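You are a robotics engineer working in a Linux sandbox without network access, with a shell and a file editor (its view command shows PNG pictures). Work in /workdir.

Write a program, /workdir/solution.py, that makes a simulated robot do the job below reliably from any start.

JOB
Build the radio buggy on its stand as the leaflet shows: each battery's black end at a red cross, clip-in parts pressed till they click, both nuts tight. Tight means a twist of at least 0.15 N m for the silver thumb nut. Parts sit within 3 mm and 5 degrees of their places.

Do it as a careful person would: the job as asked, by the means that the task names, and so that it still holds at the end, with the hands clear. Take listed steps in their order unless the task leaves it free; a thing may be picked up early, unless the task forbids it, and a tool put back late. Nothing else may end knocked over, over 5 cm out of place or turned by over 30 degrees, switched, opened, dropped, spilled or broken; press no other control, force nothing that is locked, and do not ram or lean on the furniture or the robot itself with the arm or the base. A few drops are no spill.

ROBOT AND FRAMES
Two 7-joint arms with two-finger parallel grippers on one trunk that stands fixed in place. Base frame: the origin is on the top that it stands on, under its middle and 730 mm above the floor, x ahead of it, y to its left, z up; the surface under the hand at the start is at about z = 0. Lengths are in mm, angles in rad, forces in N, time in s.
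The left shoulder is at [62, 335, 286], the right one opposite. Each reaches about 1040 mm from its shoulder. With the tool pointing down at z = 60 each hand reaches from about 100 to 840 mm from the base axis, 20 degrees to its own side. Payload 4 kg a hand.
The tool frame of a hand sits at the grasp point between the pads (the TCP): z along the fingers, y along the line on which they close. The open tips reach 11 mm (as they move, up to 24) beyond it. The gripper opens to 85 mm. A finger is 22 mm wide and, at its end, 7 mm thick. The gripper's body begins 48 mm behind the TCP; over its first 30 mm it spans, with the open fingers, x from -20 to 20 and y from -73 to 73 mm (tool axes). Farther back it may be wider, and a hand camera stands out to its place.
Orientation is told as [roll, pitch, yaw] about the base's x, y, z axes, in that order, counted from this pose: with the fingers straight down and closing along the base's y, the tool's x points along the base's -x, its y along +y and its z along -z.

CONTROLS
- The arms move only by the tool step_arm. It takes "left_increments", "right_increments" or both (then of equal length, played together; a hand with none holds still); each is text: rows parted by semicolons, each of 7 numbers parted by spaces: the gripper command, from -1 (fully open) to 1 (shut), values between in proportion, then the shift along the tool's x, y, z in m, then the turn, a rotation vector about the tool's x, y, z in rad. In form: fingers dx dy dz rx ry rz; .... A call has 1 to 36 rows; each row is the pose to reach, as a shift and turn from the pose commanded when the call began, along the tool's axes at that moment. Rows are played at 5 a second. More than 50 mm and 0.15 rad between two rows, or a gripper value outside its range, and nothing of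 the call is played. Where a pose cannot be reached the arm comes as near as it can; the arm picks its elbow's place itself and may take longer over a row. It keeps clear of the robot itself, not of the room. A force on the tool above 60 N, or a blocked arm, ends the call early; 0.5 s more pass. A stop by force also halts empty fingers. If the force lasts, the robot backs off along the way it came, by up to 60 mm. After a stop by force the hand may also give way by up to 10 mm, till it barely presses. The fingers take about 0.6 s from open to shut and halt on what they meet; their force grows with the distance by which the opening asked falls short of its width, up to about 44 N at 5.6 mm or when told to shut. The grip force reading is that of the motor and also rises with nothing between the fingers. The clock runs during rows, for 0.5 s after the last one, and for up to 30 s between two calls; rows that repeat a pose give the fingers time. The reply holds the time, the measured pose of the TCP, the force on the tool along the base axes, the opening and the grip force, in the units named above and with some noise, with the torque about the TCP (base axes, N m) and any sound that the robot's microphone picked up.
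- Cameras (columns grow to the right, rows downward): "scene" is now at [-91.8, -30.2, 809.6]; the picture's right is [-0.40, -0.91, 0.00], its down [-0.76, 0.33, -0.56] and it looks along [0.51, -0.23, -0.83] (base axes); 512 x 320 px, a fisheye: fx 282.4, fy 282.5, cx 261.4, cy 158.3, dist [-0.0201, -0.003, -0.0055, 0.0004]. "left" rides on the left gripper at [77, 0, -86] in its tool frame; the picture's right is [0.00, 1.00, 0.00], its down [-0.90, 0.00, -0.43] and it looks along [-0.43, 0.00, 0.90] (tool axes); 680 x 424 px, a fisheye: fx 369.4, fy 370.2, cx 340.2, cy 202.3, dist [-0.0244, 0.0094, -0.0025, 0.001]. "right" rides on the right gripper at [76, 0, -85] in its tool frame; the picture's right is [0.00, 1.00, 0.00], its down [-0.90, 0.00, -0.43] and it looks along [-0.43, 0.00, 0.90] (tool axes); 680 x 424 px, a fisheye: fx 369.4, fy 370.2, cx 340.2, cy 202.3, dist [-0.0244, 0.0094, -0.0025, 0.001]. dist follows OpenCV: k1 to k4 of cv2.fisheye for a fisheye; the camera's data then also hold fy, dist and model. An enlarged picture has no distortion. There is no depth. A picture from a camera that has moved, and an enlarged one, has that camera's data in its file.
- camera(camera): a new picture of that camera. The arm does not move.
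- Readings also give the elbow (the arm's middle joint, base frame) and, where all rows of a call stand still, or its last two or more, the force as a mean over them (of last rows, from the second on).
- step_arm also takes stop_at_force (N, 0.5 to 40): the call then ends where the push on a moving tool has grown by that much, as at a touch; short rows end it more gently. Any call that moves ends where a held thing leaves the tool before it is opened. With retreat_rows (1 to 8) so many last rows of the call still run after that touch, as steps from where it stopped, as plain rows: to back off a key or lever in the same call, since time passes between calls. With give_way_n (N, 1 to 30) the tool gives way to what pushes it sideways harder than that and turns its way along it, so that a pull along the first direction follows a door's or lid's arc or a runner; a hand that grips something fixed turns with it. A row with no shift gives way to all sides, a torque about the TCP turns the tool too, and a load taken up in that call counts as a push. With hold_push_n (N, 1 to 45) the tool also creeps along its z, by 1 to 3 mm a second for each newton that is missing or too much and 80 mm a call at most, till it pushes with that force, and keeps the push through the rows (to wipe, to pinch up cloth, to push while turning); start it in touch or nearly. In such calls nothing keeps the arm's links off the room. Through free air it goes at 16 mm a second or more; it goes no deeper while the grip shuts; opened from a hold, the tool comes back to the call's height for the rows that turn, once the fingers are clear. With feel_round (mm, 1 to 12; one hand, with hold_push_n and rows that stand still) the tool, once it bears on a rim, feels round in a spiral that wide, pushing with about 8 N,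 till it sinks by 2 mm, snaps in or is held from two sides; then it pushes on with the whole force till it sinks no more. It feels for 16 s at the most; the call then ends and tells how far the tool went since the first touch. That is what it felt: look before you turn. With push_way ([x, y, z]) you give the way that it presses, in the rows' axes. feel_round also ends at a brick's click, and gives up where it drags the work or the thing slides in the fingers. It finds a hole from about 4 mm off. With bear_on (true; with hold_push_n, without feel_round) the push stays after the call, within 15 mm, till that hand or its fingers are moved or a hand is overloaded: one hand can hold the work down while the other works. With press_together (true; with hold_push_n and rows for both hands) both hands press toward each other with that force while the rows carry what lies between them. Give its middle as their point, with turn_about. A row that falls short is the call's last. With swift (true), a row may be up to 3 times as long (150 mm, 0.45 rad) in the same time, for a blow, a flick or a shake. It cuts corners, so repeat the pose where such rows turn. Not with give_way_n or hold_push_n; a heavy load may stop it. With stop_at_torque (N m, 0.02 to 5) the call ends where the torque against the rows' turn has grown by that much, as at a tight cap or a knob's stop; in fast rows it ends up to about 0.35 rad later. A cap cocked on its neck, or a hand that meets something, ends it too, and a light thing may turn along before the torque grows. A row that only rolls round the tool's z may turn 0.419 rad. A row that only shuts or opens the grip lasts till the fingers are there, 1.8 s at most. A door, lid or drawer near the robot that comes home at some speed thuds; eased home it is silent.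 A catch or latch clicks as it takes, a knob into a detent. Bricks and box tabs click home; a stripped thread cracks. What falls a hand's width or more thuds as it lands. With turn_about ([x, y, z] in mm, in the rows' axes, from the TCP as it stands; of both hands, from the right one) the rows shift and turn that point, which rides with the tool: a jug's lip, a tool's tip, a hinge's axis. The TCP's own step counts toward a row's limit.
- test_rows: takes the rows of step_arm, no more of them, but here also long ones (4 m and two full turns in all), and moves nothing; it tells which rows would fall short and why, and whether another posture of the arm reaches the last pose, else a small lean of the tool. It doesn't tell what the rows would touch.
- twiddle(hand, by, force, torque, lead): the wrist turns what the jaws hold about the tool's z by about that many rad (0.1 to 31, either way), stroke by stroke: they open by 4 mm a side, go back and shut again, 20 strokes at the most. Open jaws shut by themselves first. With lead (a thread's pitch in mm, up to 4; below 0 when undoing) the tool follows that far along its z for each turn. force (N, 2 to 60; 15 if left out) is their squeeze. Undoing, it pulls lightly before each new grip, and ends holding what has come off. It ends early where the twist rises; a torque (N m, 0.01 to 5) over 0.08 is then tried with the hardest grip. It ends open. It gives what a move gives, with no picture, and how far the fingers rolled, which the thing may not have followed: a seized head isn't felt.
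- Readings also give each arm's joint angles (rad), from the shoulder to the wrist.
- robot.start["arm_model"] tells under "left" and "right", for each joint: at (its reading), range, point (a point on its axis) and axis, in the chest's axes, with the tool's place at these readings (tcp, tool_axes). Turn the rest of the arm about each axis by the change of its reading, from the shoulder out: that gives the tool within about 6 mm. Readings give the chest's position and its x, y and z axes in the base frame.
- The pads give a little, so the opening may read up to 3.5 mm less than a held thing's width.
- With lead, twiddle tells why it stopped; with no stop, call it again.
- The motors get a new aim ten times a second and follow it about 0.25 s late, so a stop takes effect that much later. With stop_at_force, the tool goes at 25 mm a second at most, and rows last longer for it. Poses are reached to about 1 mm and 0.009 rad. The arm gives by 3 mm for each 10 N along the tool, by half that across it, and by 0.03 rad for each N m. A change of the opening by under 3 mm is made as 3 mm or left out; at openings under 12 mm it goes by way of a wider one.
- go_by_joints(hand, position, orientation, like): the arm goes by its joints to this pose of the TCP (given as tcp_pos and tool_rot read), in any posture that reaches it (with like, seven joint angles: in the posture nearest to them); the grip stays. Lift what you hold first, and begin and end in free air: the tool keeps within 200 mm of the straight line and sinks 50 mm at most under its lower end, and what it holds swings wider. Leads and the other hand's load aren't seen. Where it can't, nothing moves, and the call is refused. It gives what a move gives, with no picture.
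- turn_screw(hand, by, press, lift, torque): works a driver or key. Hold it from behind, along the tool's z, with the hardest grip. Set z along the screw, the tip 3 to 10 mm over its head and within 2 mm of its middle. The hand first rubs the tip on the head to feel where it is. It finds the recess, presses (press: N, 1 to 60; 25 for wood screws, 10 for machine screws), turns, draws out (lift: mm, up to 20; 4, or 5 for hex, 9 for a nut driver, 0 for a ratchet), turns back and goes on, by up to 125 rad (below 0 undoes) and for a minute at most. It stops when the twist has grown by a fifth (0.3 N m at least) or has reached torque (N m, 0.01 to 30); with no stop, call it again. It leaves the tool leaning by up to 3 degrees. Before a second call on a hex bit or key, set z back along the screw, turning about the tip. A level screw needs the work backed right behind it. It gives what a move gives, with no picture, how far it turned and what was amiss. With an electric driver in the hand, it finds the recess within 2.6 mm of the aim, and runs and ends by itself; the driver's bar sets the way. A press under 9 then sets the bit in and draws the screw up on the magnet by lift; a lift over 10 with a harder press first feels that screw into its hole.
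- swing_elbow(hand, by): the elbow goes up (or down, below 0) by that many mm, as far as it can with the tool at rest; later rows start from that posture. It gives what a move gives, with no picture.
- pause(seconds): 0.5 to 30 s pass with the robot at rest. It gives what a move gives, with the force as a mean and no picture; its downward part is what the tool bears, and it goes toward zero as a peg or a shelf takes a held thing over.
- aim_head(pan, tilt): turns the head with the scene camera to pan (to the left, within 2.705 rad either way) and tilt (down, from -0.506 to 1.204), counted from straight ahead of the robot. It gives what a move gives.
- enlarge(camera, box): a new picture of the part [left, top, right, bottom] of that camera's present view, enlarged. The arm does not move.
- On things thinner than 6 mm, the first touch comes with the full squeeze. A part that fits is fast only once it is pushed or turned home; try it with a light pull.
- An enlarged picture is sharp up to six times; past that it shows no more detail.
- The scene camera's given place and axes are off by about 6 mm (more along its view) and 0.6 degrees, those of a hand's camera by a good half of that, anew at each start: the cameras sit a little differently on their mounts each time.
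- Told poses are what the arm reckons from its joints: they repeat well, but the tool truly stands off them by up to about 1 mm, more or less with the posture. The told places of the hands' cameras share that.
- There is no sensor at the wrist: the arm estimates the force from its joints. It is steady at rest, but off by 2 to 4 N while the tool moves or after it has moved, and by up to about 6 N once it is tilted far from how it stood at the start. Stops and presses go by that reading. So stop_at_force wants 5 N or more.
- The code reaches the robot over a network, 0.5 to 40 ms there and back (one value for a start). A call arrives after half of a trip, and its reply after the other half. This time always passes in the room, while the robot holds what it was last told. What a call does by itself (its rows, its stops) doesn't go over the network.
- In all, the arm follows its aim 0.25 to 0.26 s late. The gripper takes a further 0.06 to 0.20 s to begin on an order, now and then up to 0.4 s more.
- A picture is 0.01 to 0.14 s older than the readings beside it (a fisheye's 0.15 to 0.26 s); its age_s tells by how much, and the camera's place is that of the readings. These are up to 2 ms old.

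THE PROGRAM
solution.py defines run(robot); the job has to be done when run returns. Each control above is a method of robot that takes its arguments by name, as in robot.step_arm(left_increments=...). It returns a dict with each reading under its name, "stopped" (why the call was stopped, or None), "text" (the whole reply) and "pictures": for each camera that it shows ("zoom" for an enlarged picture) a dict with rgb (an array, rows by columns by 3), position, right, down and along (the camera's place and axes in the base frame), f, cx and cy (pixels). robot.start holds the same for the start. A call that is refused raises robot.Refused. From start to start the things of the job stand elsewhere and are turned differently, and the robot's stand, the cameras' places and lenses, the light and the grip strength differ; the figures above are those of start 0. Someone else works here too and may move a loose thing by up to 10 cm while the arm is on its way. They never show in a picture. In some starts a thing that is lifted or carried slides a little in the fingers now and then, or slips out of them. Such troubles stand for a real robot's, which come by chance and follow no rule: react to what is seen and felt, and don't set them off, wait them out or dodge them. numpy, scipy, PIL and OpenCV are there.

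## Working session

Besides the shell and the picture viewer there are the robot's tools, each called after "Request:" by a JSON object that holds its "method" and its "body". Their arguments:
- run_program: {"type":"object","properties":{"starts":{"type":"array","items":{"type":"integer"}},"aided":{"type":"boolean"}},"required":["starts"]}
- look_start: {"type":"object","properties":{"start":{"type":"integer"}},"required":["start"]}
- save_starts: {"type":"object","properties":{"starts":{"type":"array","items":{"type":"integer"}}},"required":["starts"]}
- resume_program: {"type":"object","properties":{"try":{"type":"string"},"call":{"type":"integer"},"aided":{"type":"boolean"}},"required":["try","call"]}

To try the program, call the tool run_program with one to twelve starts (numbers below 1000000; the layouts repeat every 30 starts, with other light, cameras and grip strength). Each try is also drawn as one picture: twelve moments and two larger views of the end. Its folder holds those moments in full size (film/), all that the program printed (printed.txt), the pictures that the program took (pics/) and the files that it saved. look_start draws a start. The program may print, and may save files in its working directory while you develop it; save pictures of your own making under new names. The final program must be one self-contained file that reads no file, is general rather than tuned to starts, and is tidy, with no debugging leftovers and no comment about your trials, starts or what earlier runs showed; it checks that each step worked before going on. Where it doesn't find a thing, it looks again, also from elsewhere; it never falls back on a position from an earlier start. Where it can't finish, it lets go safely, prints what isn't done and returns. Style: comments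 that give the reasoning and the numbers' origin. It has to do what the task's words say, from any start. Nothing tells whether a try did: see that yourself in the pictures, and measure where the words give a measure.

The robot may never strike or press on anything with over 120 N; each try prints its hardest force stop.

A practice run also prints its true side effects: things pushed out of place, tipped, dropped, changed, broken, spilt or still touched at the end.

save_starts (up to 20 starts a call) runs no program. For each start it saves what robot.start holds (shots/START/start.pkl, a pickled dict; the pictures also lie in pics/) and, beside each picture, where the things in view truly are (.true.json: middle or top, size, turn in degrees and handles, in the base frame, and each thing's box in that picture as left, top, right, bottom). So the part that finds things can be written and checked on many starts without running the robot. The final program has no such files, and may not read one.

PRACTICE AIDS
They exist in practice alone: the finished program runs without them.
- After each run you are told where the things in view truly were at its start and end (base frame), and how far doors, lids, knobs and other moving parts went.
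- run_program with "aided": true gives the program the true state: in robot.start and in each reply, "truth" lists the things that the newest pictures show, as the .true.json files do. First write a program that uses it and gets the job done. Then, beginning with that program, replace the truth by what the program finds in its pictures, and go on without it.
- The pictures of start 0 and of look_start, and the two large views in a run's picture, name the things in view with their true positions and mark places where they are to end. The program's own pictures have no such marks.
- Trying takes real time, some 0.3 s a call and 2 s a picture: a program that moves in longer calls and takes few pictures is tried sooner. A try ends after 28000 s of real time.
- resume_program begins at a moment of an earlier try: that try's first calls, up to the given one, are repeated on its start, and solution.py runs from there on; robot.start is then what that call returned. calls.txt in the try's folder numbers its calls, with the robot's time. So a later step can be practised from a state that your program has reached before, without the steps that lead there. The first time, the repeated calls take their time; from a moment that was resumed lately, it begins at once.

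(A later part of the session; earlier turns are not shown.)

```bash
cd /workdir; tail -60 runs/056_start304/log.txt; cat runs/056_start304/printed.txt | tail -40
```

```text
 646 1882.0  study+
 647 1883.5  went right 0.00 [ 392.4 -118.   171.4] took 1.44 at [ 0.3   0.57 -0.    1.66 -0.35  1.26 -0.66]
 648 1883.5  study+
 648 1883.5  settle aerial(346,-94,43)0.78 [ 0.26 -1.17 -2.11]
 648 1883.5  plan aerial left 3.26 True 0.48 0.78 1
 649 1916.1  went right 0.03 [ 504.5 -341.   362.1] took 2.60 at [-0.13  0.24  0.03  1.43 -0.19  1.38 -0.32]
 650 1918.6  went right 0.05 [ 389.5 -552.9  580.9] took 2.50 at [-0.55 -0.1   0.03  1.21  0.01  1.5  -0.01]
 652 1922.0  went left 0.01 [535.9  92.6 352.9] took 2.28 at [ 0.35  0.44 -0.    1.16 -0.18  1.43 -0.12]
 653 1924.0  went left 0.02 [ 395.3 -100.4   82.1] took 2.00 at [ 0.69  0.99 -0.02  1.11 -0.36  1.36 -0.24]
 654 1924.0  approach 0.83 0.77 0.01 0.61
 657 1928.5  grasp False 12.50 11.80 [ 0.11 -0.19 -0.23] [ 0.5 -0.1 -0.8]
 659 1929.7  in hand [0.83 0.85 0.86 0.78] [0. 0. 0.] [ 0. -0.  0.]
 660 1931.6  went left 0.04 [ 371.3 -104.6  150.6] took 1.10 at [ 0.71  0.87 -0.04  1.13 -0.36  1.44 -0.31]
 661 1934.6  went left 0.02 [333.4 -57.2 150.8] took 3.00 at [ 0.49  0.63  0.02  1.89 -1.02  0.99 -0.78]
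 662 1935.5  went left 0.02 [333.3 -56.2 125. ] took 0.90 at [ 0.46  0.68 -0.02  1.9  -1.04  0.94 -0.72]
 664 1936.8  in hand [0.81 0.87 0.9  0.85] [0.39 0.09 0.91] [-0.56 -0.03  0.6 ]
 664 1936.8  buggy 0.68 [-0.2   0.05  0.29] 0.36
 664 1936.8  line up [ 0.8  -0.52 15.89] [-0.12 -0.58 -0.38]
 666 1940.3  down False [-0.3  -0.72  0.89] [-1.2 -2.   6.5]
 667 1942.8    <step_arm> heard: snap
 667 1942.8  pushed [ 0.1  -1.02 -0.81] [-2.1  3.7 26.9]
 671 1946.8  buggy 0.76 [-0.61  0.45  0.27] 0.12
 671 1946.8  placed 0.90 [ 0.24 -0.24 -0.44] 0.87 0
 672 1951.0  went left 0.01 [457.1 329.4 583. ] took 3.59 at [ 0.01 -0.1   0.01  1.2  -0.    1.5   0.  ]
 673 1953.3  went right 0.05 [ 460.4 -301.7  397.4] took 2.28 at [-0.02 -0.07 -0.03  1.72 -0.09  1.1   0.28]
 674 1956.1  went right 0.18 [ 294.9 -122.8  229.2] took 2.80 at [ 0.42 -0.06 -0.17  2.23 -0.19  0.72  0.58]
 675 1956.1  search [321.6  -81.77   0.  ] 733
 676 1959.7  went right 0.06 [ 459.4 -303.5  399. ] took 2.04 at [-0.03 -0.07 -0.02  1.71 -0.09  1.11  0.29]
 677 1961.9  went right 0.02 [ 389.6 -554.   582.1] took 2.20 at [-0.58 -0.1   0.02  1.19  0.    1.51 -0.  ]
 678 1964.9  went left 0.05 [383.  139.6 230.7] took 2.98 at [ 0.35  0.1  -0.05  2.06 -0.23  0.77  0.8 ]
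 680 1966.4  search [411.6   98.23   0.  ] 650 wing(279,130,11)0.89
 681 1969.6  went left 0.01 [275.9 179.9 242.7] took 2.56 at [ 0.28 -0.11 -0.01  2.23 -0.32  0.96  1.45]
 682 1969.6  inspect wing wing(279,130,11)0.90
 682 1969.6  plan wing right 1.53 True 0.53 0.78 1
 683 1979.4  went left 0.03 [457.8 328.9 582.2] took 4.86 at [ 0.03 -0.1   0.03  1.2   0.    1.5   0.  ]
 685 1984.6  went right 0.04 [ 550.4 -160.5  331.2] took 3.76 at [ 0.07  0.3  -0.03  1.55 -0.47  1.07  1.06]
 686 1988.3  went right 0.04 [293.5 105.6  76.1] took 3.70 at [ 0.74  0.69 -0.04  1.91 -0.93  0.62  2.11]
 687 1988.3  approach 0.78 1.40 0.01 1.29
 690 1992.7  grasp False 20.00 20 [-0.19  0.4  -0.08] [ 0.  -2.6 -1. ]
 692 1993.8  in hand [0.82 0.88 0.9  0.87] [ 0.19 -0.25  0.33] [-0.1   0.35 -0.02]
 693 1995.2  went right 0.02 [281.1 128.3 128.8] took 1.17 at [ 0.84  0.59  0.02  1.84 -0.82  0.72  1.9 ]
 694 1998.2  went right 0.01 [229.9  50.5  92.8] took 3.00 at [ 0.98  0.76  0.01  1.58 -0.25  1.18  1.12]
 695 2001.3  went right 0.02 [308.7 -22.7 128.6] took 3.10 at [ 1.12  0.92 -0.02  1.32  0.32  1.64  0.34]
 697 2002.6  in hand [0.68 0.73 0.83 0.91] [-2.2   0.07  1.97] [-0.36  3.75  0.47]
 697 2002.6  buggy 0.65 [ 0.85  0.54 -0.3 ] 0.56
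 697 2002.6  line up [ 1.18 -0.3  43.61] [ 3.73 -0.71 -0.59]
 699 2004.0  in hand [0.82 0.82 0.83 0.87] [0. 0. 0.] [-0. -0. -0.]
 699 2004.0  buggy 0.63 [0.1  0.62 0.39] 0.33
 699 2004.0  line up [-0.53 -0.81 39.37] [ 0.03 -0.16  0.23]
 701 2010.4    <step_arm> stopped in row 21 (right hand): the force on the tool changed by as much as was asked; the commanded pose now lies on the row's line, as far along as the tool got
 701 2010.4  down True [ 0.67 -1.31  1.87] [-2.3  0.5  3.1]
 702 2012.9    <step_arm> heard: snap
 702 2012.9  pushed [ 0.77 -0.71 -0.53] [-4.5  0.3 26.7]
 706 2017.5  buggy 0.61 [-0.27 -0.25  0.18] -0.27
 706 2017.5  placed 0.87 [0.35 0.38 0.16] 0.87 0
 707 2018.6  went left 0.03 [457.6 328.7 582.2] took 0.73 at [ 0.03 -0.1   0.03  1.2   0.    1.5   0.  ]
 708 2019.9  went right 0.01 [329.6   0.4 149.9] took 1.10 at [ 1.12  1.   -0.01  1.1   0.35  1.83  0.4 ]
 709 2028.2  went right 0.04 [329.    0.2 150. ] took 8.30 at [ 1.27  0.56  0.04  1.81  0.59  1.02 -2.22]
 710 2032.2  went right 0.03 [ 517.1 -268.4  350.6] took 4.00 at [ 0.36  0.23  0.04  1.5   0.29  1.26 -1.1 ]
 711 2036.0  went right 0.10 [ 389.1 -553.6  582.7] took 3.80 at [-0.5  -0.1   0.09  1.2   0.01  1.5  -0.01]
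built []
```

Request:
{"method": "run_program", "body": {"starts": [305,306,307,308]}}

```text
start 305: the program ran to its end; ended at 1831 s after 633 calls; force stops 0; side effects: none; picture: runs/057_start305/film.png
truly, at the start (base frame, mm): geared rear axle middle [188.0, -18.0, 24.0], turned -84.0 degrees; plain front axle middle [255.0, 147.0, 24.0], turned -88.0 degrees; buggy body middle [179.0, -525.0, 16.0], turned -119.0 degrees; toy motor middle [408.0, 324.0, 8.0], turned -104.0 degrees; gearbox cover middle [300.0, 261.0, 14.0], turned 107.0 degrees; axle clamp middle [79.0, 182.0, 11.0], turned -74.0 degrees; orange battery middle [393.0, 249.0, 7.0], turned 113.0 degrees; orange battery middle [302.0, 66.0, 7.0], turned 129.0 degrees; orange battery middle [429.0, 119.0, 17.0], turned 164.0 degrees; radio receiver middle [346.0, -507.0, 9.0], turned -43.0 degrees; buggy bumper middle [314.0, -384.0, 7.0], turned -162.0 degrees; silver thumb nut middle [389.0, -190.0, 14.0], turned 27.0 degrees; silver thumb nut middle [559.0, -408.0, 14.0], turned -75.0 degrees; buggy aerial middle [450.0, -445.0, 58.0], turned -90.0 degrees; buggy wing middle [475.0, -588.0, 12.0], turned -140.0 degrees; buggy leaflet middle [606.0, -119.0, 133.0], turned -92.0 degrees
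truly, at the end (base frame, mm): geared rear axle middle [309.0, -67.0, 45.0], turned -89.0 degrees; plain front axle middle [311.0, -232.0, 45.0], turned -89.0 degrees; buggy body middle [309.0, -160.0, 68.0], turned -90.0 degrees; toy motor middle [307.0, -83.0, 45.0], turned -88.0 degrees; gearbox cover middle [309.0, -74.0, 47.0], turned -90.0 degrees; axle clamp middle [310.0, -232.0, 44.0], turned -89.0 degrees; orange battery middle [310.0, -142.0, 39.0], turned -89.0 degrees; orange battery middle [292.0, -142.0, 39.0], turned -90.0 degrees; orange battery middle [328.0, -142.0, 39.0], turned -90.0 degrees; radio receiver middle [310.0, -188.0, 41.0], turned -90.0 degrees; buggy bumper middle [311.0, -265.0, 39.0], turned -90.0 degrees; silver thumb nut middle [310.0, -106.0, 81.0], turned -112.0 degrees; silver thumb nut middle [310.0, -210.0, 81.0], turned -85.0 degrees; buggy aerial middle [323.0, -75.0, 114.0], turned 2.0 degrees; buggy wing middle [309.0, -39.0, 65.0], turned 90.0 degrees
rear axle: stopped (left hand): the held thing left the tool; the commanded pose is now the measured one
front axle: the thumb nut was in the way
battery: stopped (left hand): the held thing left the tool; the commanded pose is now the measured one
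aerial: it is not in its place
The buggy is built.

start 306: the program ran to its end; ended at 1628 s after 576 calls; force stops 0; side effects: none; picture: runs/057_start306/film.png
truly, at the start (base frame, mm): geared rear axle middle [141.0, -23.0, 24.0], turned -124.0 degrees; plain front axle middle [235.0, 191.0, 24.0], turned -114.0 degrees; buggy body middle [123.0, -520.0, 16.0], turned 121.0 degrees; toy motor middle [286.0, 290.0, 8.0], turned 129.0 degrees; gearbox cover middle [343.0, 155.0, 14.0], turned -167.0 degrees; axle clamp middle [402.0, -40.0, 11.0], turned 112.0 degrees; orange battery middle [364.0, 24.0, 7.0], turned 116.0 degrees; orange battery middle [561.0, 139.0, 7.0], turned -156.0 degrees; orange battery middle [440.0, 92.0, 17.0], turned -22.0 degrees; radio receiver middle [524.0, -442.0, 9.0], turned -37.0 degrees; buggy bumper middle [476.0, -239.0, 7.0], turned 33.0 degrees; silver thumb nut middle [213.0, -230.0, 14.0], turned 170.0 degrees; silver thumb nut middle [383.0, -265.0, 14.0], turned 120.0 degrees; buggy aerial middle [450.0, -445.0, 58.0], turned -90.0 degrees; buggy wing middle [315.0, -592.0, 12.0], turned -156.0 degrees; buggy leaflet middle [614.0, -150.0, 133.0], turned -90.0 degrees
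truly, at the end (base frame, mm): geared rear axle middle [310.0, -68.0, 45.0], turned -90.0 degrees; plain front axle middle [310.0, -232.0, 45.0], turned -89.0 degrees; buggy body middle [310.0, -159.0, 68.0], turned -90.0 degrees; toy motor middle [307.0, -83.0, 45.0], turned -89.0 degrees; gearbox cover middle [309.0, -74.0, 47.0], turned 90.0 degrees; axle clamp middle [310.0, -232.0, 44.0], turned 90.0 degrees; orange battery middle [292.0, -142.0, 39.0], turned -90.0 degrees; orange battery middle [310.0, -142.0, 39.0], turned -90.0 degrees; orange battery middle [328.0, -142.0, 39.0], turned -90.0 degrees; radio receiver middle [310.0, -188.0, 41.0], turned -90.0 degrees; buggy bumper middle [310.0, -265.0, 39.0], turned -90.0 degrees; silver thumb nut middle [310.0, -210.0, 81.0], turned 35.0 degrees; silver thumb nut middle [310.0, -106.0, 81.0], turned -79.0 degrees; buggy aerial middle [323.0, -74.0, 114.0], turned 59.0 degrees; buggy wing middle [309.0, -39.0, 65.0], turned 91.0 degrees
rear axle: the axle clamp was in the way
front axle: the thumb nut was in the way
The buggy is built.

start 307: the program ran to its end; ended at 2026 s after 688 calls; force stops 0; side effects: none; picture: runs/057_start307/film.png
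truly, at the start (base frame, mm): geared rear axle middle [170.0, 139.0, 24.0], turned -100.0 degrees; plain front axle middle [279.0, 352.0, 24.0], turned -93.0 degrees; buggy body middle [175.0, -190.0, 16.0], turned 24.0 degrees; toy motor middle [343.0, 565.0, 8.0], turned -107.0 degrees; gearbox cover middle [424.0, 72.0, 14.0], turned 174.0 degrees; axle clamp middle [352.0, 447.0, 11.0], turned 106.0 degrees; orange battery middle [546.0, 430.0, 7.0], turned -160.0 degrees; orange battery middle [349.0, 392.0, 7.0], turned -130.0 degrees; orange battery middle [354.0, 253.0, 7.0], turned -75.0 degrees; radio receiver middle [209.0, 32.0, 9.0], turned -156.0 degrees; buggy bumper middle [359.0, -333.0, 7.0], turned 12.0 degrees; silver thumb nut middle [481.0, -109.0, 14.0], turned -65.0 degrees; silver thumb nut middle [571.0, -241.0, 14.0], turned 176.0 degrees; buggy aerial middle [450.0, -245.0, 58.0], turned -90.0 degrees; buggy wing middle [543.0, -335.0, 12.0], turned -3.0 degrees; buggy chassis middle [310.0, 50.0, 54.0], turned -90.0 degrees
truly, at the end (base frame, mm): geared rear axle middle [311.0, 132.0, 45.0], turned -90.0 degrees; plain front axle middle [309.0, -32.0, 45.0], turned 90.0 degrees; buggy body middle [309.0, 40.0, 68.0], turned -91.0 degrees; toy motor middle [308.0, 116.0, 45.0], turned -91.0 degrees; gearbox cover middle [310.0, 126.0, 47.0], turned -90.0 degrees; axle clamp middle [309.0, -32.0, 44.0], turned -90.0 degrees; orange battery middle [310.0, 58.0, 39.0], turned -91.0 degrees; orange battery middle [328.0, 57.0, 39.0], turned -90.0 degrees; orange battery middle [292.0, 58.0, 39.0], turned -91.0 degrees; radio receiver middle [310.0, 12.0, 41.0], turned 90.0 degrees; buggy bumper middle [309.0, -65.0, 39.0], turned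 -91.0 degrees; silver thumb nut middle [310.0, 94.0, 81.0], turned -22.0 degrees; silver thumb nut middle [309.0, -10.0, 81.0], turned 76.0 degrees; buggy aerial middle [323.0, 124.0, 114.0], turned -46.0 degrees; buggy wing middle [310.0, 160.0, 65.0], turned 90.0 degrees
battery: stopped (left hand): the held thing left the tool; the commanded pose is now the measured one
thumb nut: stopped (right hand): the held thing left the tool; the commanded pose is now the measured one
aerial: it has met something over its place
aerial: it has slipped out
aerial: stopped (left hand): the held thing left the tool; the commanded pose is now the measured one
The buggy is built.

start 308: the program ran to its end; ended at 1837 s after 660 calls; force stops 0; side effects: none; picture: runs/057_start308/film.png
truly, at the start (base frame, mm): geared rear axle middle [198.0, 203.0, 24.0], turned -111.0 degrees; plain front axle middle [295.0, 363.0, 24.0], turned -95.0 degrees; buggy body middle [67.0, -144.0, 16.0], turned 156.0 degrees; toy motor middle [216.0, -3.0, 8.0], turned 96.0 degrees; gearbox cover middle [528.0, 285.0, 14.0], turned -17.0 degrees; axle clamp middle [290.0, 475.0, 11.0], turned -102.0 degrees; orange battery middle [617.0, 249.0, 7.0], turned -180.0 degrees; orange battery middle [401.0, 194.0, 7.0], turned 172.0 degrees; orange battery middle [392.0, 167.0, 7.0], turned -34.0 degrees; radio receiver middle [280.0, -223.0, 9.0], turned -78.0 degrees; buggy bumper middle [586.0, -268.0, 7.0], turned 23.0 degrees; silver thumb nut middle [252.0, -107.0, 14.0], turned -105.0 degrees; silver thumb nut middle [398.0, -106.0, 14.0], turned -117.0 degrees; buggy aerial middle [450.0, -245.0, 58.0], turned -90.0 degrees; buggy wing middle [387.0, -346.0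, 12.0], turned 119.0 degrees; buggy leaflet middle [614.0, 4.0, 133.0], turned -93.0 degrees
truly, at the end (base frame, mm): geared rear axle middle [309.0, 132.0, 45.0], turned -89.0 degrees; plain front axle middle [310.0, -32.0, 45.0], turned 90.0 degrees; buggy body middle [311.0, 40.0, 68.0], turned -90.0 degrees; toy motor middle [308.0, 116.0, 45.0], turned -90.0 degrees; gearbox cover middle [309.0, 126.0, 47.0], turned -89.0 degrees; axle clamp middle [310.0, -32.0, 44.0], turned 90.0 degrees; orange battery middle [310.0, 58.0, 39.0], turned -90.0 degrees; orange battery middle [328.0, 58.0, 39.0], turned -89.0 degrees; orange battery middle [292.0, 58.0, 39.0], turned -90.0 degrees; radio receiver middle [310.0, 12.0, 41.0], turned -90.0 degrees; buggy bumper middle [310.0, -65.0, 39.0], turned -90.0 degrees; silver thumb nut middle [310.0, 94.0, 81.0], turned 116.0 degrees; silver thumb nut middle [310.0, -10.0, 81.0], turned 116.0 degrees; buggy aerial middle [324.0, 125.0, 114.0], turned -75.0 degrees; buggy wing middle [309.0, 160.0, 65.0], turned 90.0 degrees
rear axle: the battery was in the way
The buggy is built.
```

```bash
cd /workdir; cp solution.py solution_057.bak; cat tools/bays.py | head -40; ls runs/057_start305 | head; ls runs/057_start305/film
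```

```text
"""bays.py run:x:y ...: the battery bays seen from above, early and late in each run"""
import sys, glob, json, numpy as np, cv2
rows=[]
for a in sys.argv[1:]:
    run,x,y=a.split(':'); x=float(x); y=float(y)-0+8
    found=[]
    for f in sorted(glob.glob(f'/workdir/runs/{run}/pics/*_zoom.json'),key=lambda f:int(f.split('/')[-1].split('_')[0])):
        d=json.load(open(f)); p=np.array(d['position']); r,dn,al=(np.array(d[k]) for k in('right','down','along'))
        gx,gy=np.meshgrid(np.linspace(40,-40,200),np.linspace(40,-40,200),indexing='ij')
        P=np.stack([x+gx,y+gy,np.full_like(gx,40)],-1)-p
        z=P@al
        if z.min()<20 or np.linalg.norm(P[100,100])>300: continue
        u=d['f']*(P@r)/z+d['cx']; v=d['f']*(P@dn)/z+d['cy']
        im=cv2.imread(f[:-4]+'png'); h,w=im.shape[:2]
        if ((u[35:165,35:165]>0)&(u[35:165,35:165]<w)&(v[35:165,35:165]>0)&(v[35:165,35:165]<h)).mean()<0.75: continue
        o=cv2.remap(im,u.astype('f4'),v.astype('f4'),cv2.INTER_LINEAR)
        hsv=cv2.cvtColor(o[35:165,35:165],cv2.COLOR_BGR2HSV); orange=((hsv[...,0]>7)&(hsv[...,0]<18)&(hsv[...,1]>150)).mean()
        n=f.split('/')[-1].split('_')[0]; cv2.putText(o,run[-2:]+' '+n,(3,16),0,0.55,(0,255,255),2); found.append((o,orange))
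    early=[o for o,_ in found[:30]]; early=[early[i] for i in np.linspace(0,min(len(early)-1,12),2).astype(int)]
    late=[o for o,_ in sorted(found,key=lambda t:-t[1])[:4]]
    rows.append(np.hstack(early+late))
cv2.imwrite('/workdir/view/a.png',np.vstack(rows))
calls.txt
film
film.png
pics
printed.txt
solution.py
00_0s.png
01_52s.png
02_98s.png
03_168s.png
04_266s.png
05_383s.png
06_500s.png
07_704s.png
08_1011s.png
09_1295s.png
10_1565s.png
11_1831s.png
```

Request:
{"method": "run_program", "body": {"starts": [309,310,311,313,314,315]}}

```text
start 309: the program ran to its end; ended at 1814 s after 637 calls; force stops 0; side effects: none; picture: runs/058_start309/film.png
truly, at the start (base frame, mm): geared rear axle middle [249.0, 281.0, 24.0], turned -106.0 degrees; plain front axle middle [264.0, 392.0, 24.0], turned -114.0 degrees; buggy body middle [138.0, -139.0, 16.0], turned 105.0 degrees; toy motor middle [385.0, 441.0, 8.0], turned 116.0 degrees; gearbox cover middle [367.0, 532.0, 14.0], turned -165.0 degrees; axle clamp middle [444.0, 123.0, 11.0], turned -14.0 degrees; orange battery middle [496.0, 401.0, 7.0], turned 120.0 degrees; orange battery middle [429.0, 273.0, 17.0], turned -5.0 degrees; orange battery middle [378.0, 200.0, 7.0], turned 128.0 degrees; radio receiver middle [390.0, -158.0, 9.0], turned 148.0 degrees; buggy bumper middle [413.0, -24.0, 7.0], turned 118.0 degrees; silver thumb nut middle [530.0, -171.0, 14.0], turned -162.0 degrees; silver thumb nut middle [281.0, -185.0, 14.0], turned -106.0 degrees; buggy aerial middle [450.0, -245.0, 58.0], turned -90.0 degrees; buggy wing middle [486.0, -353.0, 16.0], turned -60.0 degrees; buggy chassis middle [310.0, 50.0, 54.0], turned -90.0 degrees
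truly, at the end (base frame, mm): geared rear axle middle [308.0, 133.0, 45.0], turned -89.0 degrees; plain front axle middle [311.0, -31.0, 45.0], turned 90.0 degrees; buggy body middle [310.0, 42.0, 68.0], turned -89.0 degrees; toy motor middle [307.0, 117.0, 45.0], turned -89.0 degrees; gearbox cover middle [309.0, 126.0, 47.0], turned 91.0 degrees; axle clamp middle [311.0, -32.0, 44.0], turned -89.0 degrees; orange battery middle [310.0, 58.0, 39.0], turned -90.0 degrees; orange battery middle [328.0, 59.0, 39.0], turned -89.0 degrees; orange battery middle [292.0, 58.0, 39.0], turned -90.0 degrees; radio receiver middle [310.0, 12.0, 41.0], turned -89.0 degrees; buggy bumper middle [311.0, -64.0, 39.0], turned -89.0 degrees; silver thumb nut middle [311.0, -10.0, 81.0], turned -168.0 degrees; silver thumb nut middle [309.0, 94.0, 81.0], turned 113.0 degrees; buggy aerial middle [321.0, 128.0, 114.0], turned -75.0 degrees; buggy wing middle [309.0, 161.0, 65.0], turned 91.0 degrees
front axle: the bumper was in the way
The buggy is built.

start 310: the program ran to its end; ended at 1879 s after 648 calls; force stops 0; side effects: none; picture: runs/058_start310/film.png
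truly, at the start (base frame, mm): geared rear axle middle [140.0, 9.0, 24.0], turned -96.0 degrees; plain front axle middle [186.0, 164.0, 24.0], turned -95.0 degrees; buggy body middle [223.0, -482.0, 16.0], turned 114.0 degrees; toy motor middle [74.0, 225.0, 8.0], turned 77.0 degrees; gearbox cover middle [413.0, -63.0, 14.0], turned 3.0 degrees; axle clamp middle [316.0, 320.0, 11.0], turned -159.0 degrees; orange battery middle [503.0, 90.0, 7.0], turned 105.0 degrees; orange battery middle [439.0, 78.0, 17.0], turned -1.0 degrees; orange battery middle [381.0, 22.0, 7.0], turned -81.0 degrees; radio receiver middle [478.0, -225.0, 9.0], turned -120.0 degrees; buggy bumper middle [378.0, -310.0, 7.0], turned -77.0 degrees; silver thumb nut middle [231.0, -270.0, 14.0], turned -167.0 degrees; silver thumb nut middle [488.0, -386.0, 11.0], turned -78.0 degrees; buggy aerial middle [450.0, -445.0, 58.0], turned -90.0 degrees; buggy wing middle [379.0, -546.0, 12.0], turned -28.0 degrees; buggy leaflet middle [623.0, -175.0, 133.0], turned -89.0 degrees
truly, at the end (base frame, mm): geared rear axle middle [308.0, -68.0, 45.0], turned 91.0 degrees; plain front axle middle [311.0, -232.0, 45.0], turned 91.0 degrees; buggy body middle [310.0, -159.0, 68.0], turned -89.0 degrees; toy motor middle [307.0, -84.0, 45.0], turned -89.0 degrees; gearbox cover middle [309.0, -74.0, 47.0], turned -89.0 degrees; axle clamp middle [311.0, -232.0, 44.0], turned 91.0 degrees; orange battery middle [310.0, -142.0, 39.0], turned -89.0 degrees; orange battery middle [328.0, -142.0, 39.0], turned -89.0 degrees; orange battery middle [292.0, -142.0, 39.0], turned -90.0 degrees; radio receiver middle [310.0, -188.0, 41.0], turned -90.0 degrees; buggy bumper middle [311.0, -265.0,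 39.0], turned -89.0 degrees; silver thumb nut middle [310.0, -106.0, 81.0], turned -9.0 degrees; silver thumb nut middle [311.0, -210.0, 81.0], turned 27.0 degrees; buggy aerial middle [321.0, -74.0, 114.0], turned 7.0 degrees; buggy wing middle [309.0, -39.0, 65.0], turned 90.0 degrees
rear axle: the gearbox cover was in the way
front axle: the thumb nut was in the way
front axle: it cannot be made out between the fingers
body: it does not lie as it did
The buggy is built.

start 311: the program ran to its end; ended at 1774 s after 584 calls; force stops 0; side effects: none; picture: runs/058_start311/film.png
truly, at the start (base frame, mm): geared rear axle middle [207.0, 131.0, 24.0], turned -80.0 degrees; plain front axle middle [295.0, 261.0, 24.0], turned -106.0 degrees; buggy body middle [240.0, -361.0, 16.0], turned -60.0 degrees; toy motor middle [146.0, 259.0, 8.0], turned 11.0 degrees; gearbox cover middle [459.0, 332.0, 14.0], turned -4.0 degrees; axle clamp middle [181.0, 334.0, 11.0], turned 113.0 degrees; orange battery middle [440.0, 250.0, 17.0], turned 0.0 degrees; orange battery middle [382.0, 94.0, 7.0], turned -18.0 degrees; orange battery middle [324.0, 170.0, 7.0], turned -180.0 degrees; radio receiver middle [362.0, -329.0, 9.0], turned -149.0 degrees; buggy bumper middle [396.0, -41.0, 7.0], turned -86.0 degrees; silver thumb nut middle [423.0, -155.0, 14.0], turned -149.0 degrees; silver thumb nut middle [630.0, -344.0, 14.0], turned 92.0 degrees; buggy aerial middle [450.0, -345.0, 58.0], turned -90.0 degrees; buggy wing middle [208.0, -149.0, 12.0], turned 173.0 degrees; buggy leaflet middle [600.0, -90.0, 133.0], turned -84.0 degrees
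truly, at the end (base frame, mm): geared rear axle middle [310.0, 32.0, 45.0], turned -89.0 degrees; plain front axle middle [311.0, -132.0, 45.0], turned 91.0 degrees; buggy body middle [311.0, -59.0, 68.0], turned -90.0 degrees; toy motor middle [308.0, 16.0, 45.0], turned -89.0 degrees; gearbox cover middle [310.0, 26.0, 47.0], turned -89.0 degrees; axle clamp middle [311.0, -132.0, 44.0], turned 91.0 degrees; orange battery middle [310.0, -42.0, 39.0], turned -89.0 degrees; orange battery middle [292.0, -42.0, 39.0], turned -89.0 degrees; orange battery middle [328.0, -42.0, 39.0], turned -89.0 degrees; radio receiver middle [310.0, -88.0, 41.0], turned -90.0 degrees; buggy bumper middle [311.0, -165.0, 39.0], turned -89.0 degrees; silver thumb nut middle [310.0, -6.0, 81.0], turned 76.0 degrees; silver thumb nut middle [311.0, -110.0, 81.0], turned 169.0 degrees; buggy aerial middle [324.0, 26.0, 114.0], turned 180.0 degrees; buggy wing middle [309.0, 61.0, 65.0], turned 90.0 degrees
front axle: the wing was in the way
battery: the bumper was in the way
The buggy is built.

start 313: the program ran to its end; ended at 1855 s after 645 calls; force stops 0; side effects: none; picture: runs/058_start313/film.png
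truly, at the start (base frame, mm): geared rear axle middle [267.0, 54.0, 24.0], turned -90.0 degrees; plain front axle middle [305.0, 173.0, 24.0], turned -100.0 degrees; buggy body middle [255.0, -477.0, 16.0], turned -120.0 degrees; toy motor middle [402.0, 298.0, 8.0], turned -78.0 degrees; gearbox cover middle [99.0, -48.0, 14.0], turned 153.0 degrees; axle clamp middle [154.0, 234.0, 11.0], turned -13.0 degrees; orange battery middle [494.0, 233.0, 7.0], turned 28.0 degrees; orange battery middle [365.0, 144.0, 7.0], turned 87.0 degrees; orange battery middle [426.0, -61.0, 7.0], turned -86.0 degrees; radio receiver middle [221.0, -98.0, 9.0], turned -165.0 degrees; buggy bumper middle [369.0, -522.0, 7.0], turned 2.0 degrees; silver thumb nut middle [415.0, -229.0, 14.0], turned 176.0 degrees; silver thumb nut middle [379.0, -369.0, 14.0], turned -87.0 degrees; buggy aerial middle [450.0, -445.0, 58.0], turned -90.0 degrees; buggy wing middle [251.0, -239.0, 12.0], turned 2.0 degrees; buggy leaflet middle [606.0, -135.0, 133.0], turned -86.0 degrees
truly, at the end (base frame, mm): geared rear axle middle [311.0, -69.0, 45.0], turned -90.0 degrees; plain front axle middle [311.0, -232.0, 45.0], turned -90.0 degrees; buggy body middle [311.0, -159.0, 68.0], turned -90.0 degrees; toy motor middle [308.0, -84.0, 45.0], turned -90.0 degrees; gearbox cover middle [310.0, -74.0, 47.0], turned -90.0 degrees; axle clamp middle [310.0, -232.0, 44.0], turned -91.0 degrees; orange battery middle [310.0, -142.0, 39.0], turned -91.0 degrees; orange battery middle [328.0, -142.0, 39.0], turned -91.0 degrees; orange battery middle [292.0, -142.0, 39.0], turned -91.0 degrees; radio receiver middle [310.0, -188.0, 41.0], turned 89.0 degrees; buggy bumper middle [310.0, -265.0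, 39.0], turned -90.0 degrees; silver thumb nut middle [310.0, -106.0, 81.0], turned 37.0 degrees; silver thumb nut middle [310.0, -210.0, 81.0], turned 147.0 degrees; buggy aerial middle [324.0, -74.0, 114.0], turned 92.0 degrees; buggy wing middle [310.0, -40.0, 65.0], turned 89.0 degrees
rear axle: the receiver was in the way
front axle: the wing was in the way
The buggy is built.

start 314: the program ran to its end; ended at 2043 s after 654 calls; force stops 0; side effects: none; picture: runs/058_start314/film.png
truly, at the start (base frame, mm): geared rear axle middle [283.0, 55.0, 24.0], turned -91.0 degrees; plain front axle middle [173.0, 173.0, 24.0], turned -72.0 degrees; buggy body middle [265.0, -343.0, 16.0], turned 5.0 degrees; toy motor middle [188.0, 355.0, 8.0], turned 171.0 degrees; gearbox cover middle [326.0, 192.0, 14.0], turned -4.0 degrees; axle clamp middle [304.0, 282.0, 11.0], turned -151.0 degrees; orange battery middle [377.0, 118.0, 7.0], turned 139.0 degrees; orange battery middle [595.0, 69.0, 7.0], turned -101.0 degrees; orange battery middle [392.0, 12.0, 7.0], turned -52.0 degrees; radio receiver middle [278.0, -536.0, 9.0], turned 130.0 degrees; buggy bumper middle [361.0, -616.0, 7.0], turned 152.0 degrees; silver thumb nut middle [400.0, -156.0, 14.0], turned -110.0 degrees; silver thumb nut middle [386.0, -234.0, 14.0], turned 40.0 degrees; buggy aerial middle [450.0, -445.0, 58.0], turned -90.0 degrees; buggy wing middle [334.0, -437.0, 12.0], turned 149.0 degrees; buggy leaflet middle [597.0, -199.0, 133.0], turned -89.0 degrees
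truly, at the end (base frame, mm): geared rear axle middle [311.0, -68.0, 45.0], turned -90.0 degrees; plain front axle middle [311.0, -232.0, 45.0], turned -90.0 degrees; buggy body middle [310.0, -159.0, 68.0], turned -91.0 degrees; toy motor middle [308.0, -83.0, 45.0], turned -90.0 degrees; gearbox cover middle [310.0, -73.0, 47.0], turned 90.0 degrees; axle clamp middle [310.0, -231.0, 44.0], turned 90.0 degrees; orange battery middle [328.0, -141.0, 39.0], turned -90.0 degrees; orange battery middle [310.0, -141.0, 39.0], turned -90.0 degrees; orange battery middle [293.0, -141.0, 39.0], turned -90.0 degrees; radio receiver middle [310.0, -187.0, 41.0], turned 90.0 degrees; buggy bumper middle [310.0, -264.0, 39.0], turned -90.0 degrees; silver thumb nut middle [310.0, -105.0, 81.0], turned 114.0 degrees; silver thumb nut middle [310.0, -209.0, 81.0], turned -97.0 degrees; buggy aerial middle [325.0, -75.0, 114.0], turned -53.0 degrees; buggy wing middle [310.0, -39.0, 65.0], turned 90.0 degrees
motor: it has slipped out
motor: stopped (left hand): the held thing left the tool; the commanded pose is now the measured one
front axle: the thumb nut was in the way
The buggy is built.

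start 315: the program ran to its end; ended at 1820 s after 595 calls; force stops 0; side effects: none; picture: runs/058_start315/film.png
truly, at the start (base frame, mm): geared rear axle middle [283.0, 74.0, 24.0], turned -96.0 degrees; plain front axle middle [299.0, 177.0, 24.0], turned -118.0 degrees; buggy body middle [155.0, -94.0, 16.0], turned 68.0 degrees; toy motor middle [89.0, 191.0, 8.0], turned 148.0 degrees; gearbox cover middle [411.0, 297.0, 14.0], turned -45.0 degrees; axle clamp middle [212.0, 307.0, 11.0], turned -103.0 degrees; orange battery middle [445.0, 212.0, 7.0], turned -5.0 degrees; orange battery middle [443.0, 51.0, 18.0], turned 175.0 degrees; orange battery middle [406.0, -70.0, 7.0], turned -78.0 degrees; radio receiver middle [202.0, -419.0, 9.0], turned 145.0 degrees; buggy bumper middle [204.0, -319.0, 7.0], turned 102.0 degrees; silver thumb nut middle [379.0, -230.0, 14.0], turned -47.0 degrees; silver thumb nut middle [317.0, -419.0, 14.0], turned 101.0 degrees; buggy aerial middle [450.0, -445.0, 58.0], turned -90.0 degrees; buggy wing middle [324.0, -559.0, 12.0], turned 119.0 degrees; buggy leaflet middle [597.0, -128.0, 133.0], turned -92.0 degrees
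truly, at the end (base frame, mm): geared rear axle middle [309.0, -67.0, 45.0], turned -90.0 degrees; plain front axle middle [310.0, -231.0, 45.0], turned -89.0 degrees; buggy body middle [309.0, -158.0, 68.0], turned -90.0 degrees; gearbox cover middle [310.0, -73.0, 47.0], turned 90.0 degrees; axle clamp middle [310.0, -231.0, 44.0], turned 90.0 degrees; orange battery middle [310.0, -142.0, 39.0], turned -90.0 degrees; orange battery middle [328.0, -141.0, 39.0], turned -89.0 degrees; orange battery middle [292.0, -142.0, 39.0], turned -90.0 degrees; radio receiver middle [310.0, -187.0, 41.0], turned -90.0 degrees; buggy bumper middle [310.0, -264.0, 39.0], turned -90.0 degrees; silver thumb nut middle [310.0, -105.0, 81.0], turned 174.0 degrees; silver thumb nut middle [310.0, -209.0, 81.0], turned -36.0 degrees; buggy aerial middle [322.0, -73.0, 114.0], turned -60.0 degrees; buggy wing middle [310.0, -39.0, 65.0], turned 90.0 degrees
rear axle: the battery was in the way
front axle: the thumb nut was in the way
The buggy is built.
```

```bash
cd /workdir; OMP_NUM_THREADS=1 python3 tools/bays.py 057_start305:310:-150 057_start306:310:-150 057_start307:310:50 057_start308:310:50 058_start309:310:50 && cp view/a.png view/bays1.png; OMP_NUM_THREADS=1 python3 tools/bays.py 058_start310:310:-150 058_start311:310:-50 058_start313:310:-150 058_start314:310:-150 058_start315:310:-150 && cp view/a.png view/bays2.png; head -5 runs/058_start309/calls.txt; for r in runs/057_* runs/058_*; do echo $r $(grep -c -i 'snap\|click' $r/calls.txt) $(grep -c twiddle $r/calls.txt); done; grep twiddle runs/058_start309/calls.txt
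```

```text
1 1.1 s aim_head
2 1.1 s enlarge
3 1.1 s enlarge
4 1.1 s enlarge
5 1.2 s enlarge
runs/057_start305 0 8
runs/057_start306 0 8
runs/057_start307 0 8
runs/057_start308 0 8
runs/058_start309 0 8
runs/058_start310 0 8
runs/058_start311 0 8
runs/058_start313 0 8
runs/058_start314 0 8
runs/058_start315 0 8
465 1173.0 s twiddle
472 1251.6 s twiddle
479 1296.5 s twiddle
485 1316.1 s twiddle
516 1446.8 s twiddle
527 1534.8 s twiddle
538 1589.6 s twiddle
544 1610.3 s twiddle
```

View /workdir/view/bays1.png

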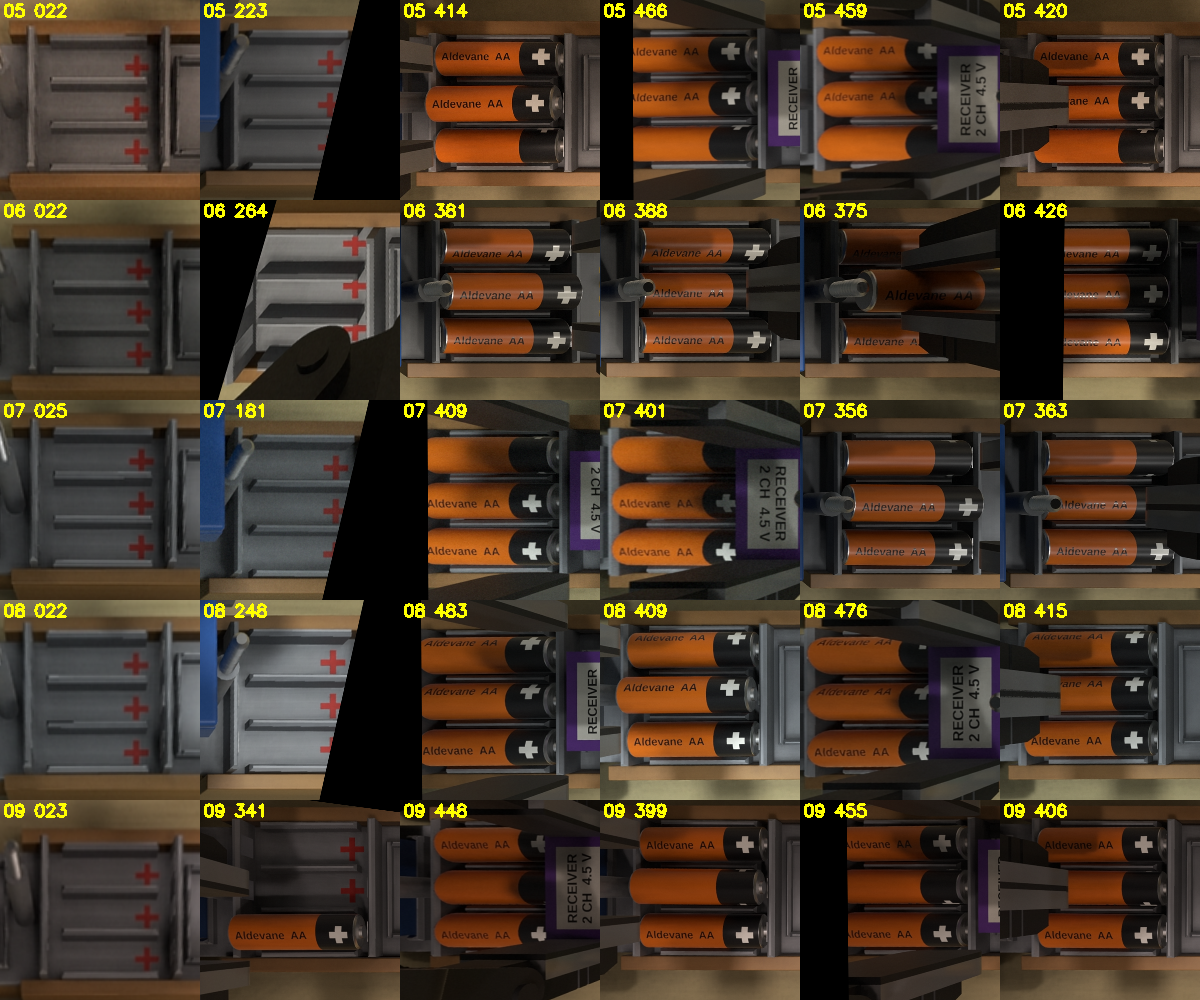

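View /workdir/view/bays2.png

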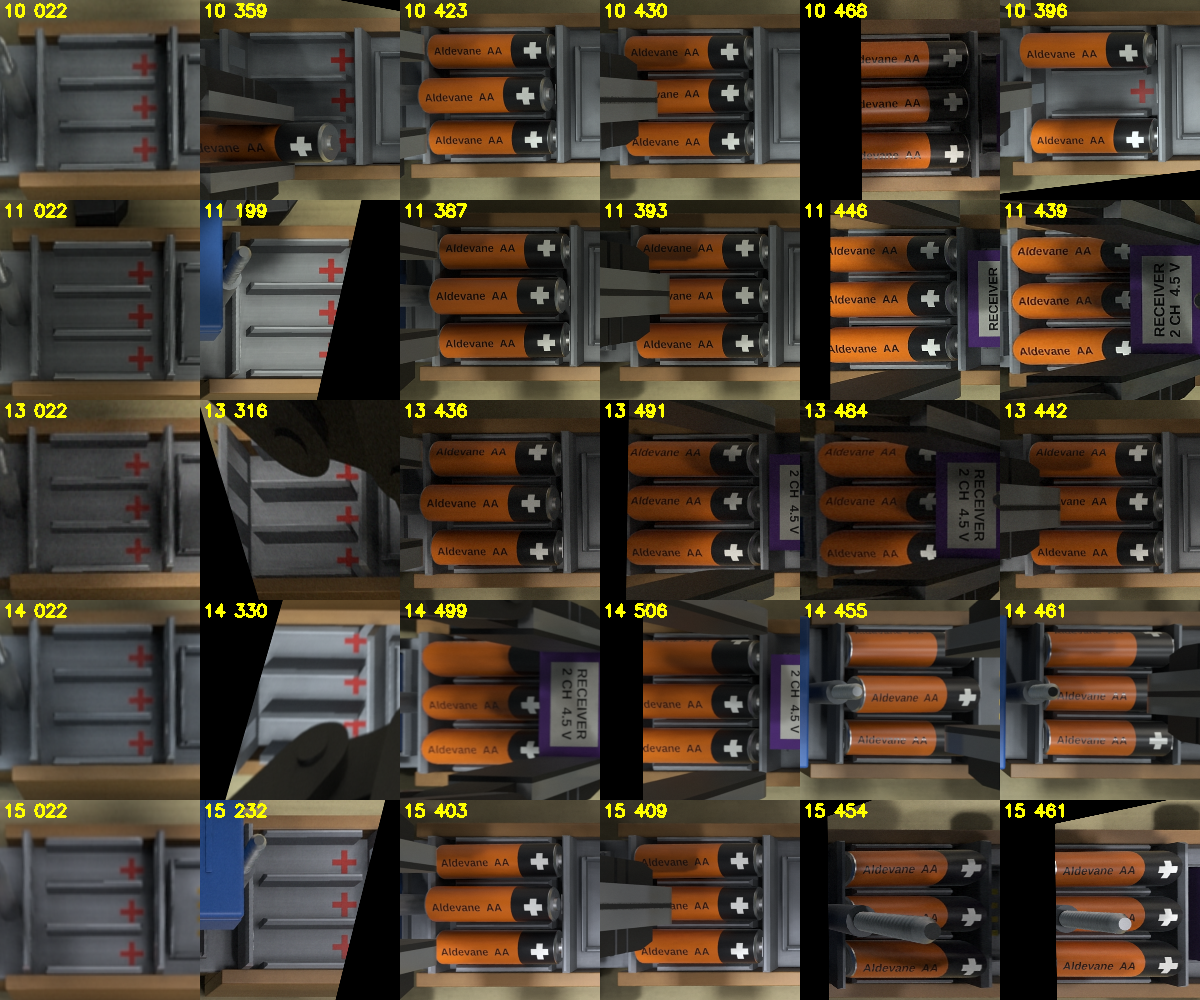

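View /workdir/runs/058_start309/film.png

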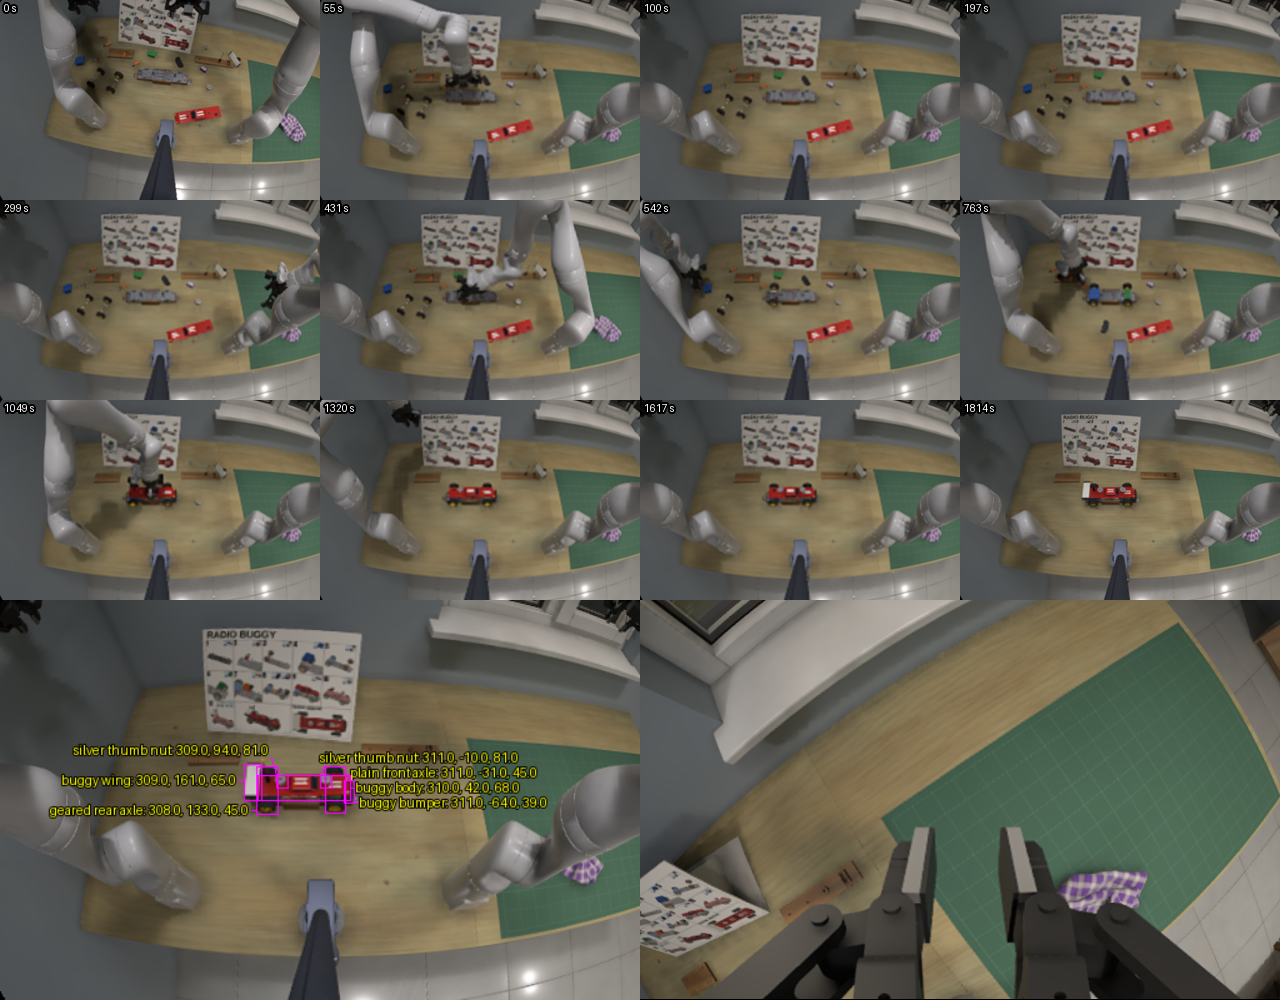

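```bash
cd /workdir; cat tools/at.py | head -30; python3 - <<'E'
import cv2,glob,numpy as np
ims=[]
for r in sorted(glob.glob('runs/057_*')+glob.glob('runs/058_*')):
    im=cv2.imread(r+'/film.png')[600:1000,0:640].copy()
    cv2.putText(im,r[-3:],(5,25),0,0.8,(0,255,255),2); ims.append(im)
ims+= [np.zeros_like(ims[0])]*2
cv2.imwrite('view/ends.png',np.vstack([np.hstack(ims[i:i+3]) for i in range(0,12,3)]))
E
grep -n "twiddle" -B12 -A28 solution.py | sed -n 1,140p
```

```text
"""at.py run x y z half from_pic [max] [dist]: crops of the pictures that show a point"""
import sys, glob, json, numpy as np, cv2
run=sys.argv[1]; P0=np.array(sys.argv[2:5],float); half=float(sys.argv[5]); n0=int(sys.argv[6]); mx=int(sys.argv[7]) if len(sys.argv)>7 else 12; dist=float(sys.argv[8]) if len(sys.argv)>8 else 450
ims=[]
for f in sorted(glob.glob(f'/workdir/runs/{run}/pics/*_zoom.json'),key=lambda f:int(f.split('/')[-1].split('_')[0])):
    n=int(f.split('/')[-1].split('_')[0])
    if n<n0: continue
    d=json.load(open(f)); p=np.array(d['position']); r,dn,al=(np.array(d[k]) for k in('right','down','along'))
    P=P0-p; z=P@al
    if z<20 or np.linalg.norm(P)>dist: continue
    u=d['f']*(P@r)/z+d['cx']; v=d['f']*(P@dn)/z+d['cy']; im=cv2.imread(f[:-4]+'png'); h,w=im.shape[:2]
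    if not(10<u<w-10 and 10<v<h-10): continue
    s=half*d['f']/z/190
    o=cv2.warpAffine(im,np.array([[s,0,u-190*s],[0,s,v-190*s]]),(380,380),flags=cv2.INTER_CUBIC|cv2.WARP_INVERSE_MAP)
    cv2.putText(o,f'{n} {p.round().astype(int)}',(3,16),0,0.55,(0,255,255),2); ims.append(o)
    if len(ims)==mx: break
print(len(ims))
while len(ims)%4: ims.append(np.zeros_like(ims[0]))
cv2.imwrite('/workdir/view/a.png',np.vstack([np.hstack(ims[i:i+4]) for i in range(0,len(ims),4)]))
2644-        if not found:
2645-            raise Trouble('no hand can stand upright over it')
2646-        _, _, hand, joints = min(found)
2647-        joints[6] = 0       # the wrist then has room for strokes either way
2648-        room.make_way(hand)
2649-        for _ in range(8):
2650-            room.set_gap(hand, 38)
2651-            room.travel(hand, joints)
2652-            tool = frame(*hand.aim[:3, :3].T, (self.check_place(hand, part, step) @ grip)[:3, 3])
2653-            if hand.feel(tool, 12, speed=25):
2654-                hand.slide(shift(35 * Z) @ hand.pose)
2655-                raise Trouble('the fingers met something')
2656:            text = self.session.call('twiddle', hand=hand.name, by=31, force=15, torque=NUT_TORQUE, lead=PITCH)['text']
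2657-            hand.aim, hand.asked_gap = hand.pose, hand.gap
2658-            self.turned += sum(map(float, re.findall(r'fingers rolled: ([\d.]+)', text)))
2659-            hand.slide(shift(35 * Z) @ hand.pose)
2660-            # A nut that is really tight stops a second try as well.
2661-            tight = tight + 1 if 'rose to the torque' in text else 0
2662-            if tight == 2:
2663-                return hand
2664-        raise Trouble('it does not get tight')
2665-
2666-
2667-def run(robot):
2668-    builder = Builder(robot)
2669-    try:
2670-        builder.prepare()
2671-        while builder.steps:
2672-            builder.do_next()
2673-    except Exception as trouble:    # whatever it is, the hands still have to let go and get clear
2674-        print(f'Stopped: {trouble}. Not fitted: {", ".join(kind.name for kind in builder.wanted)}.')
2675-    else:
2676-        print('The buggy is built.', *builder.doubts, sep='\n')
2677-    try:
2678-        builder.recover()
2679-        builder.lookout.park()
2680-    except (Trouble, robot.Refused) as trouble:
2681-        print(f'The arms could not be parked: {trouble}.')
```

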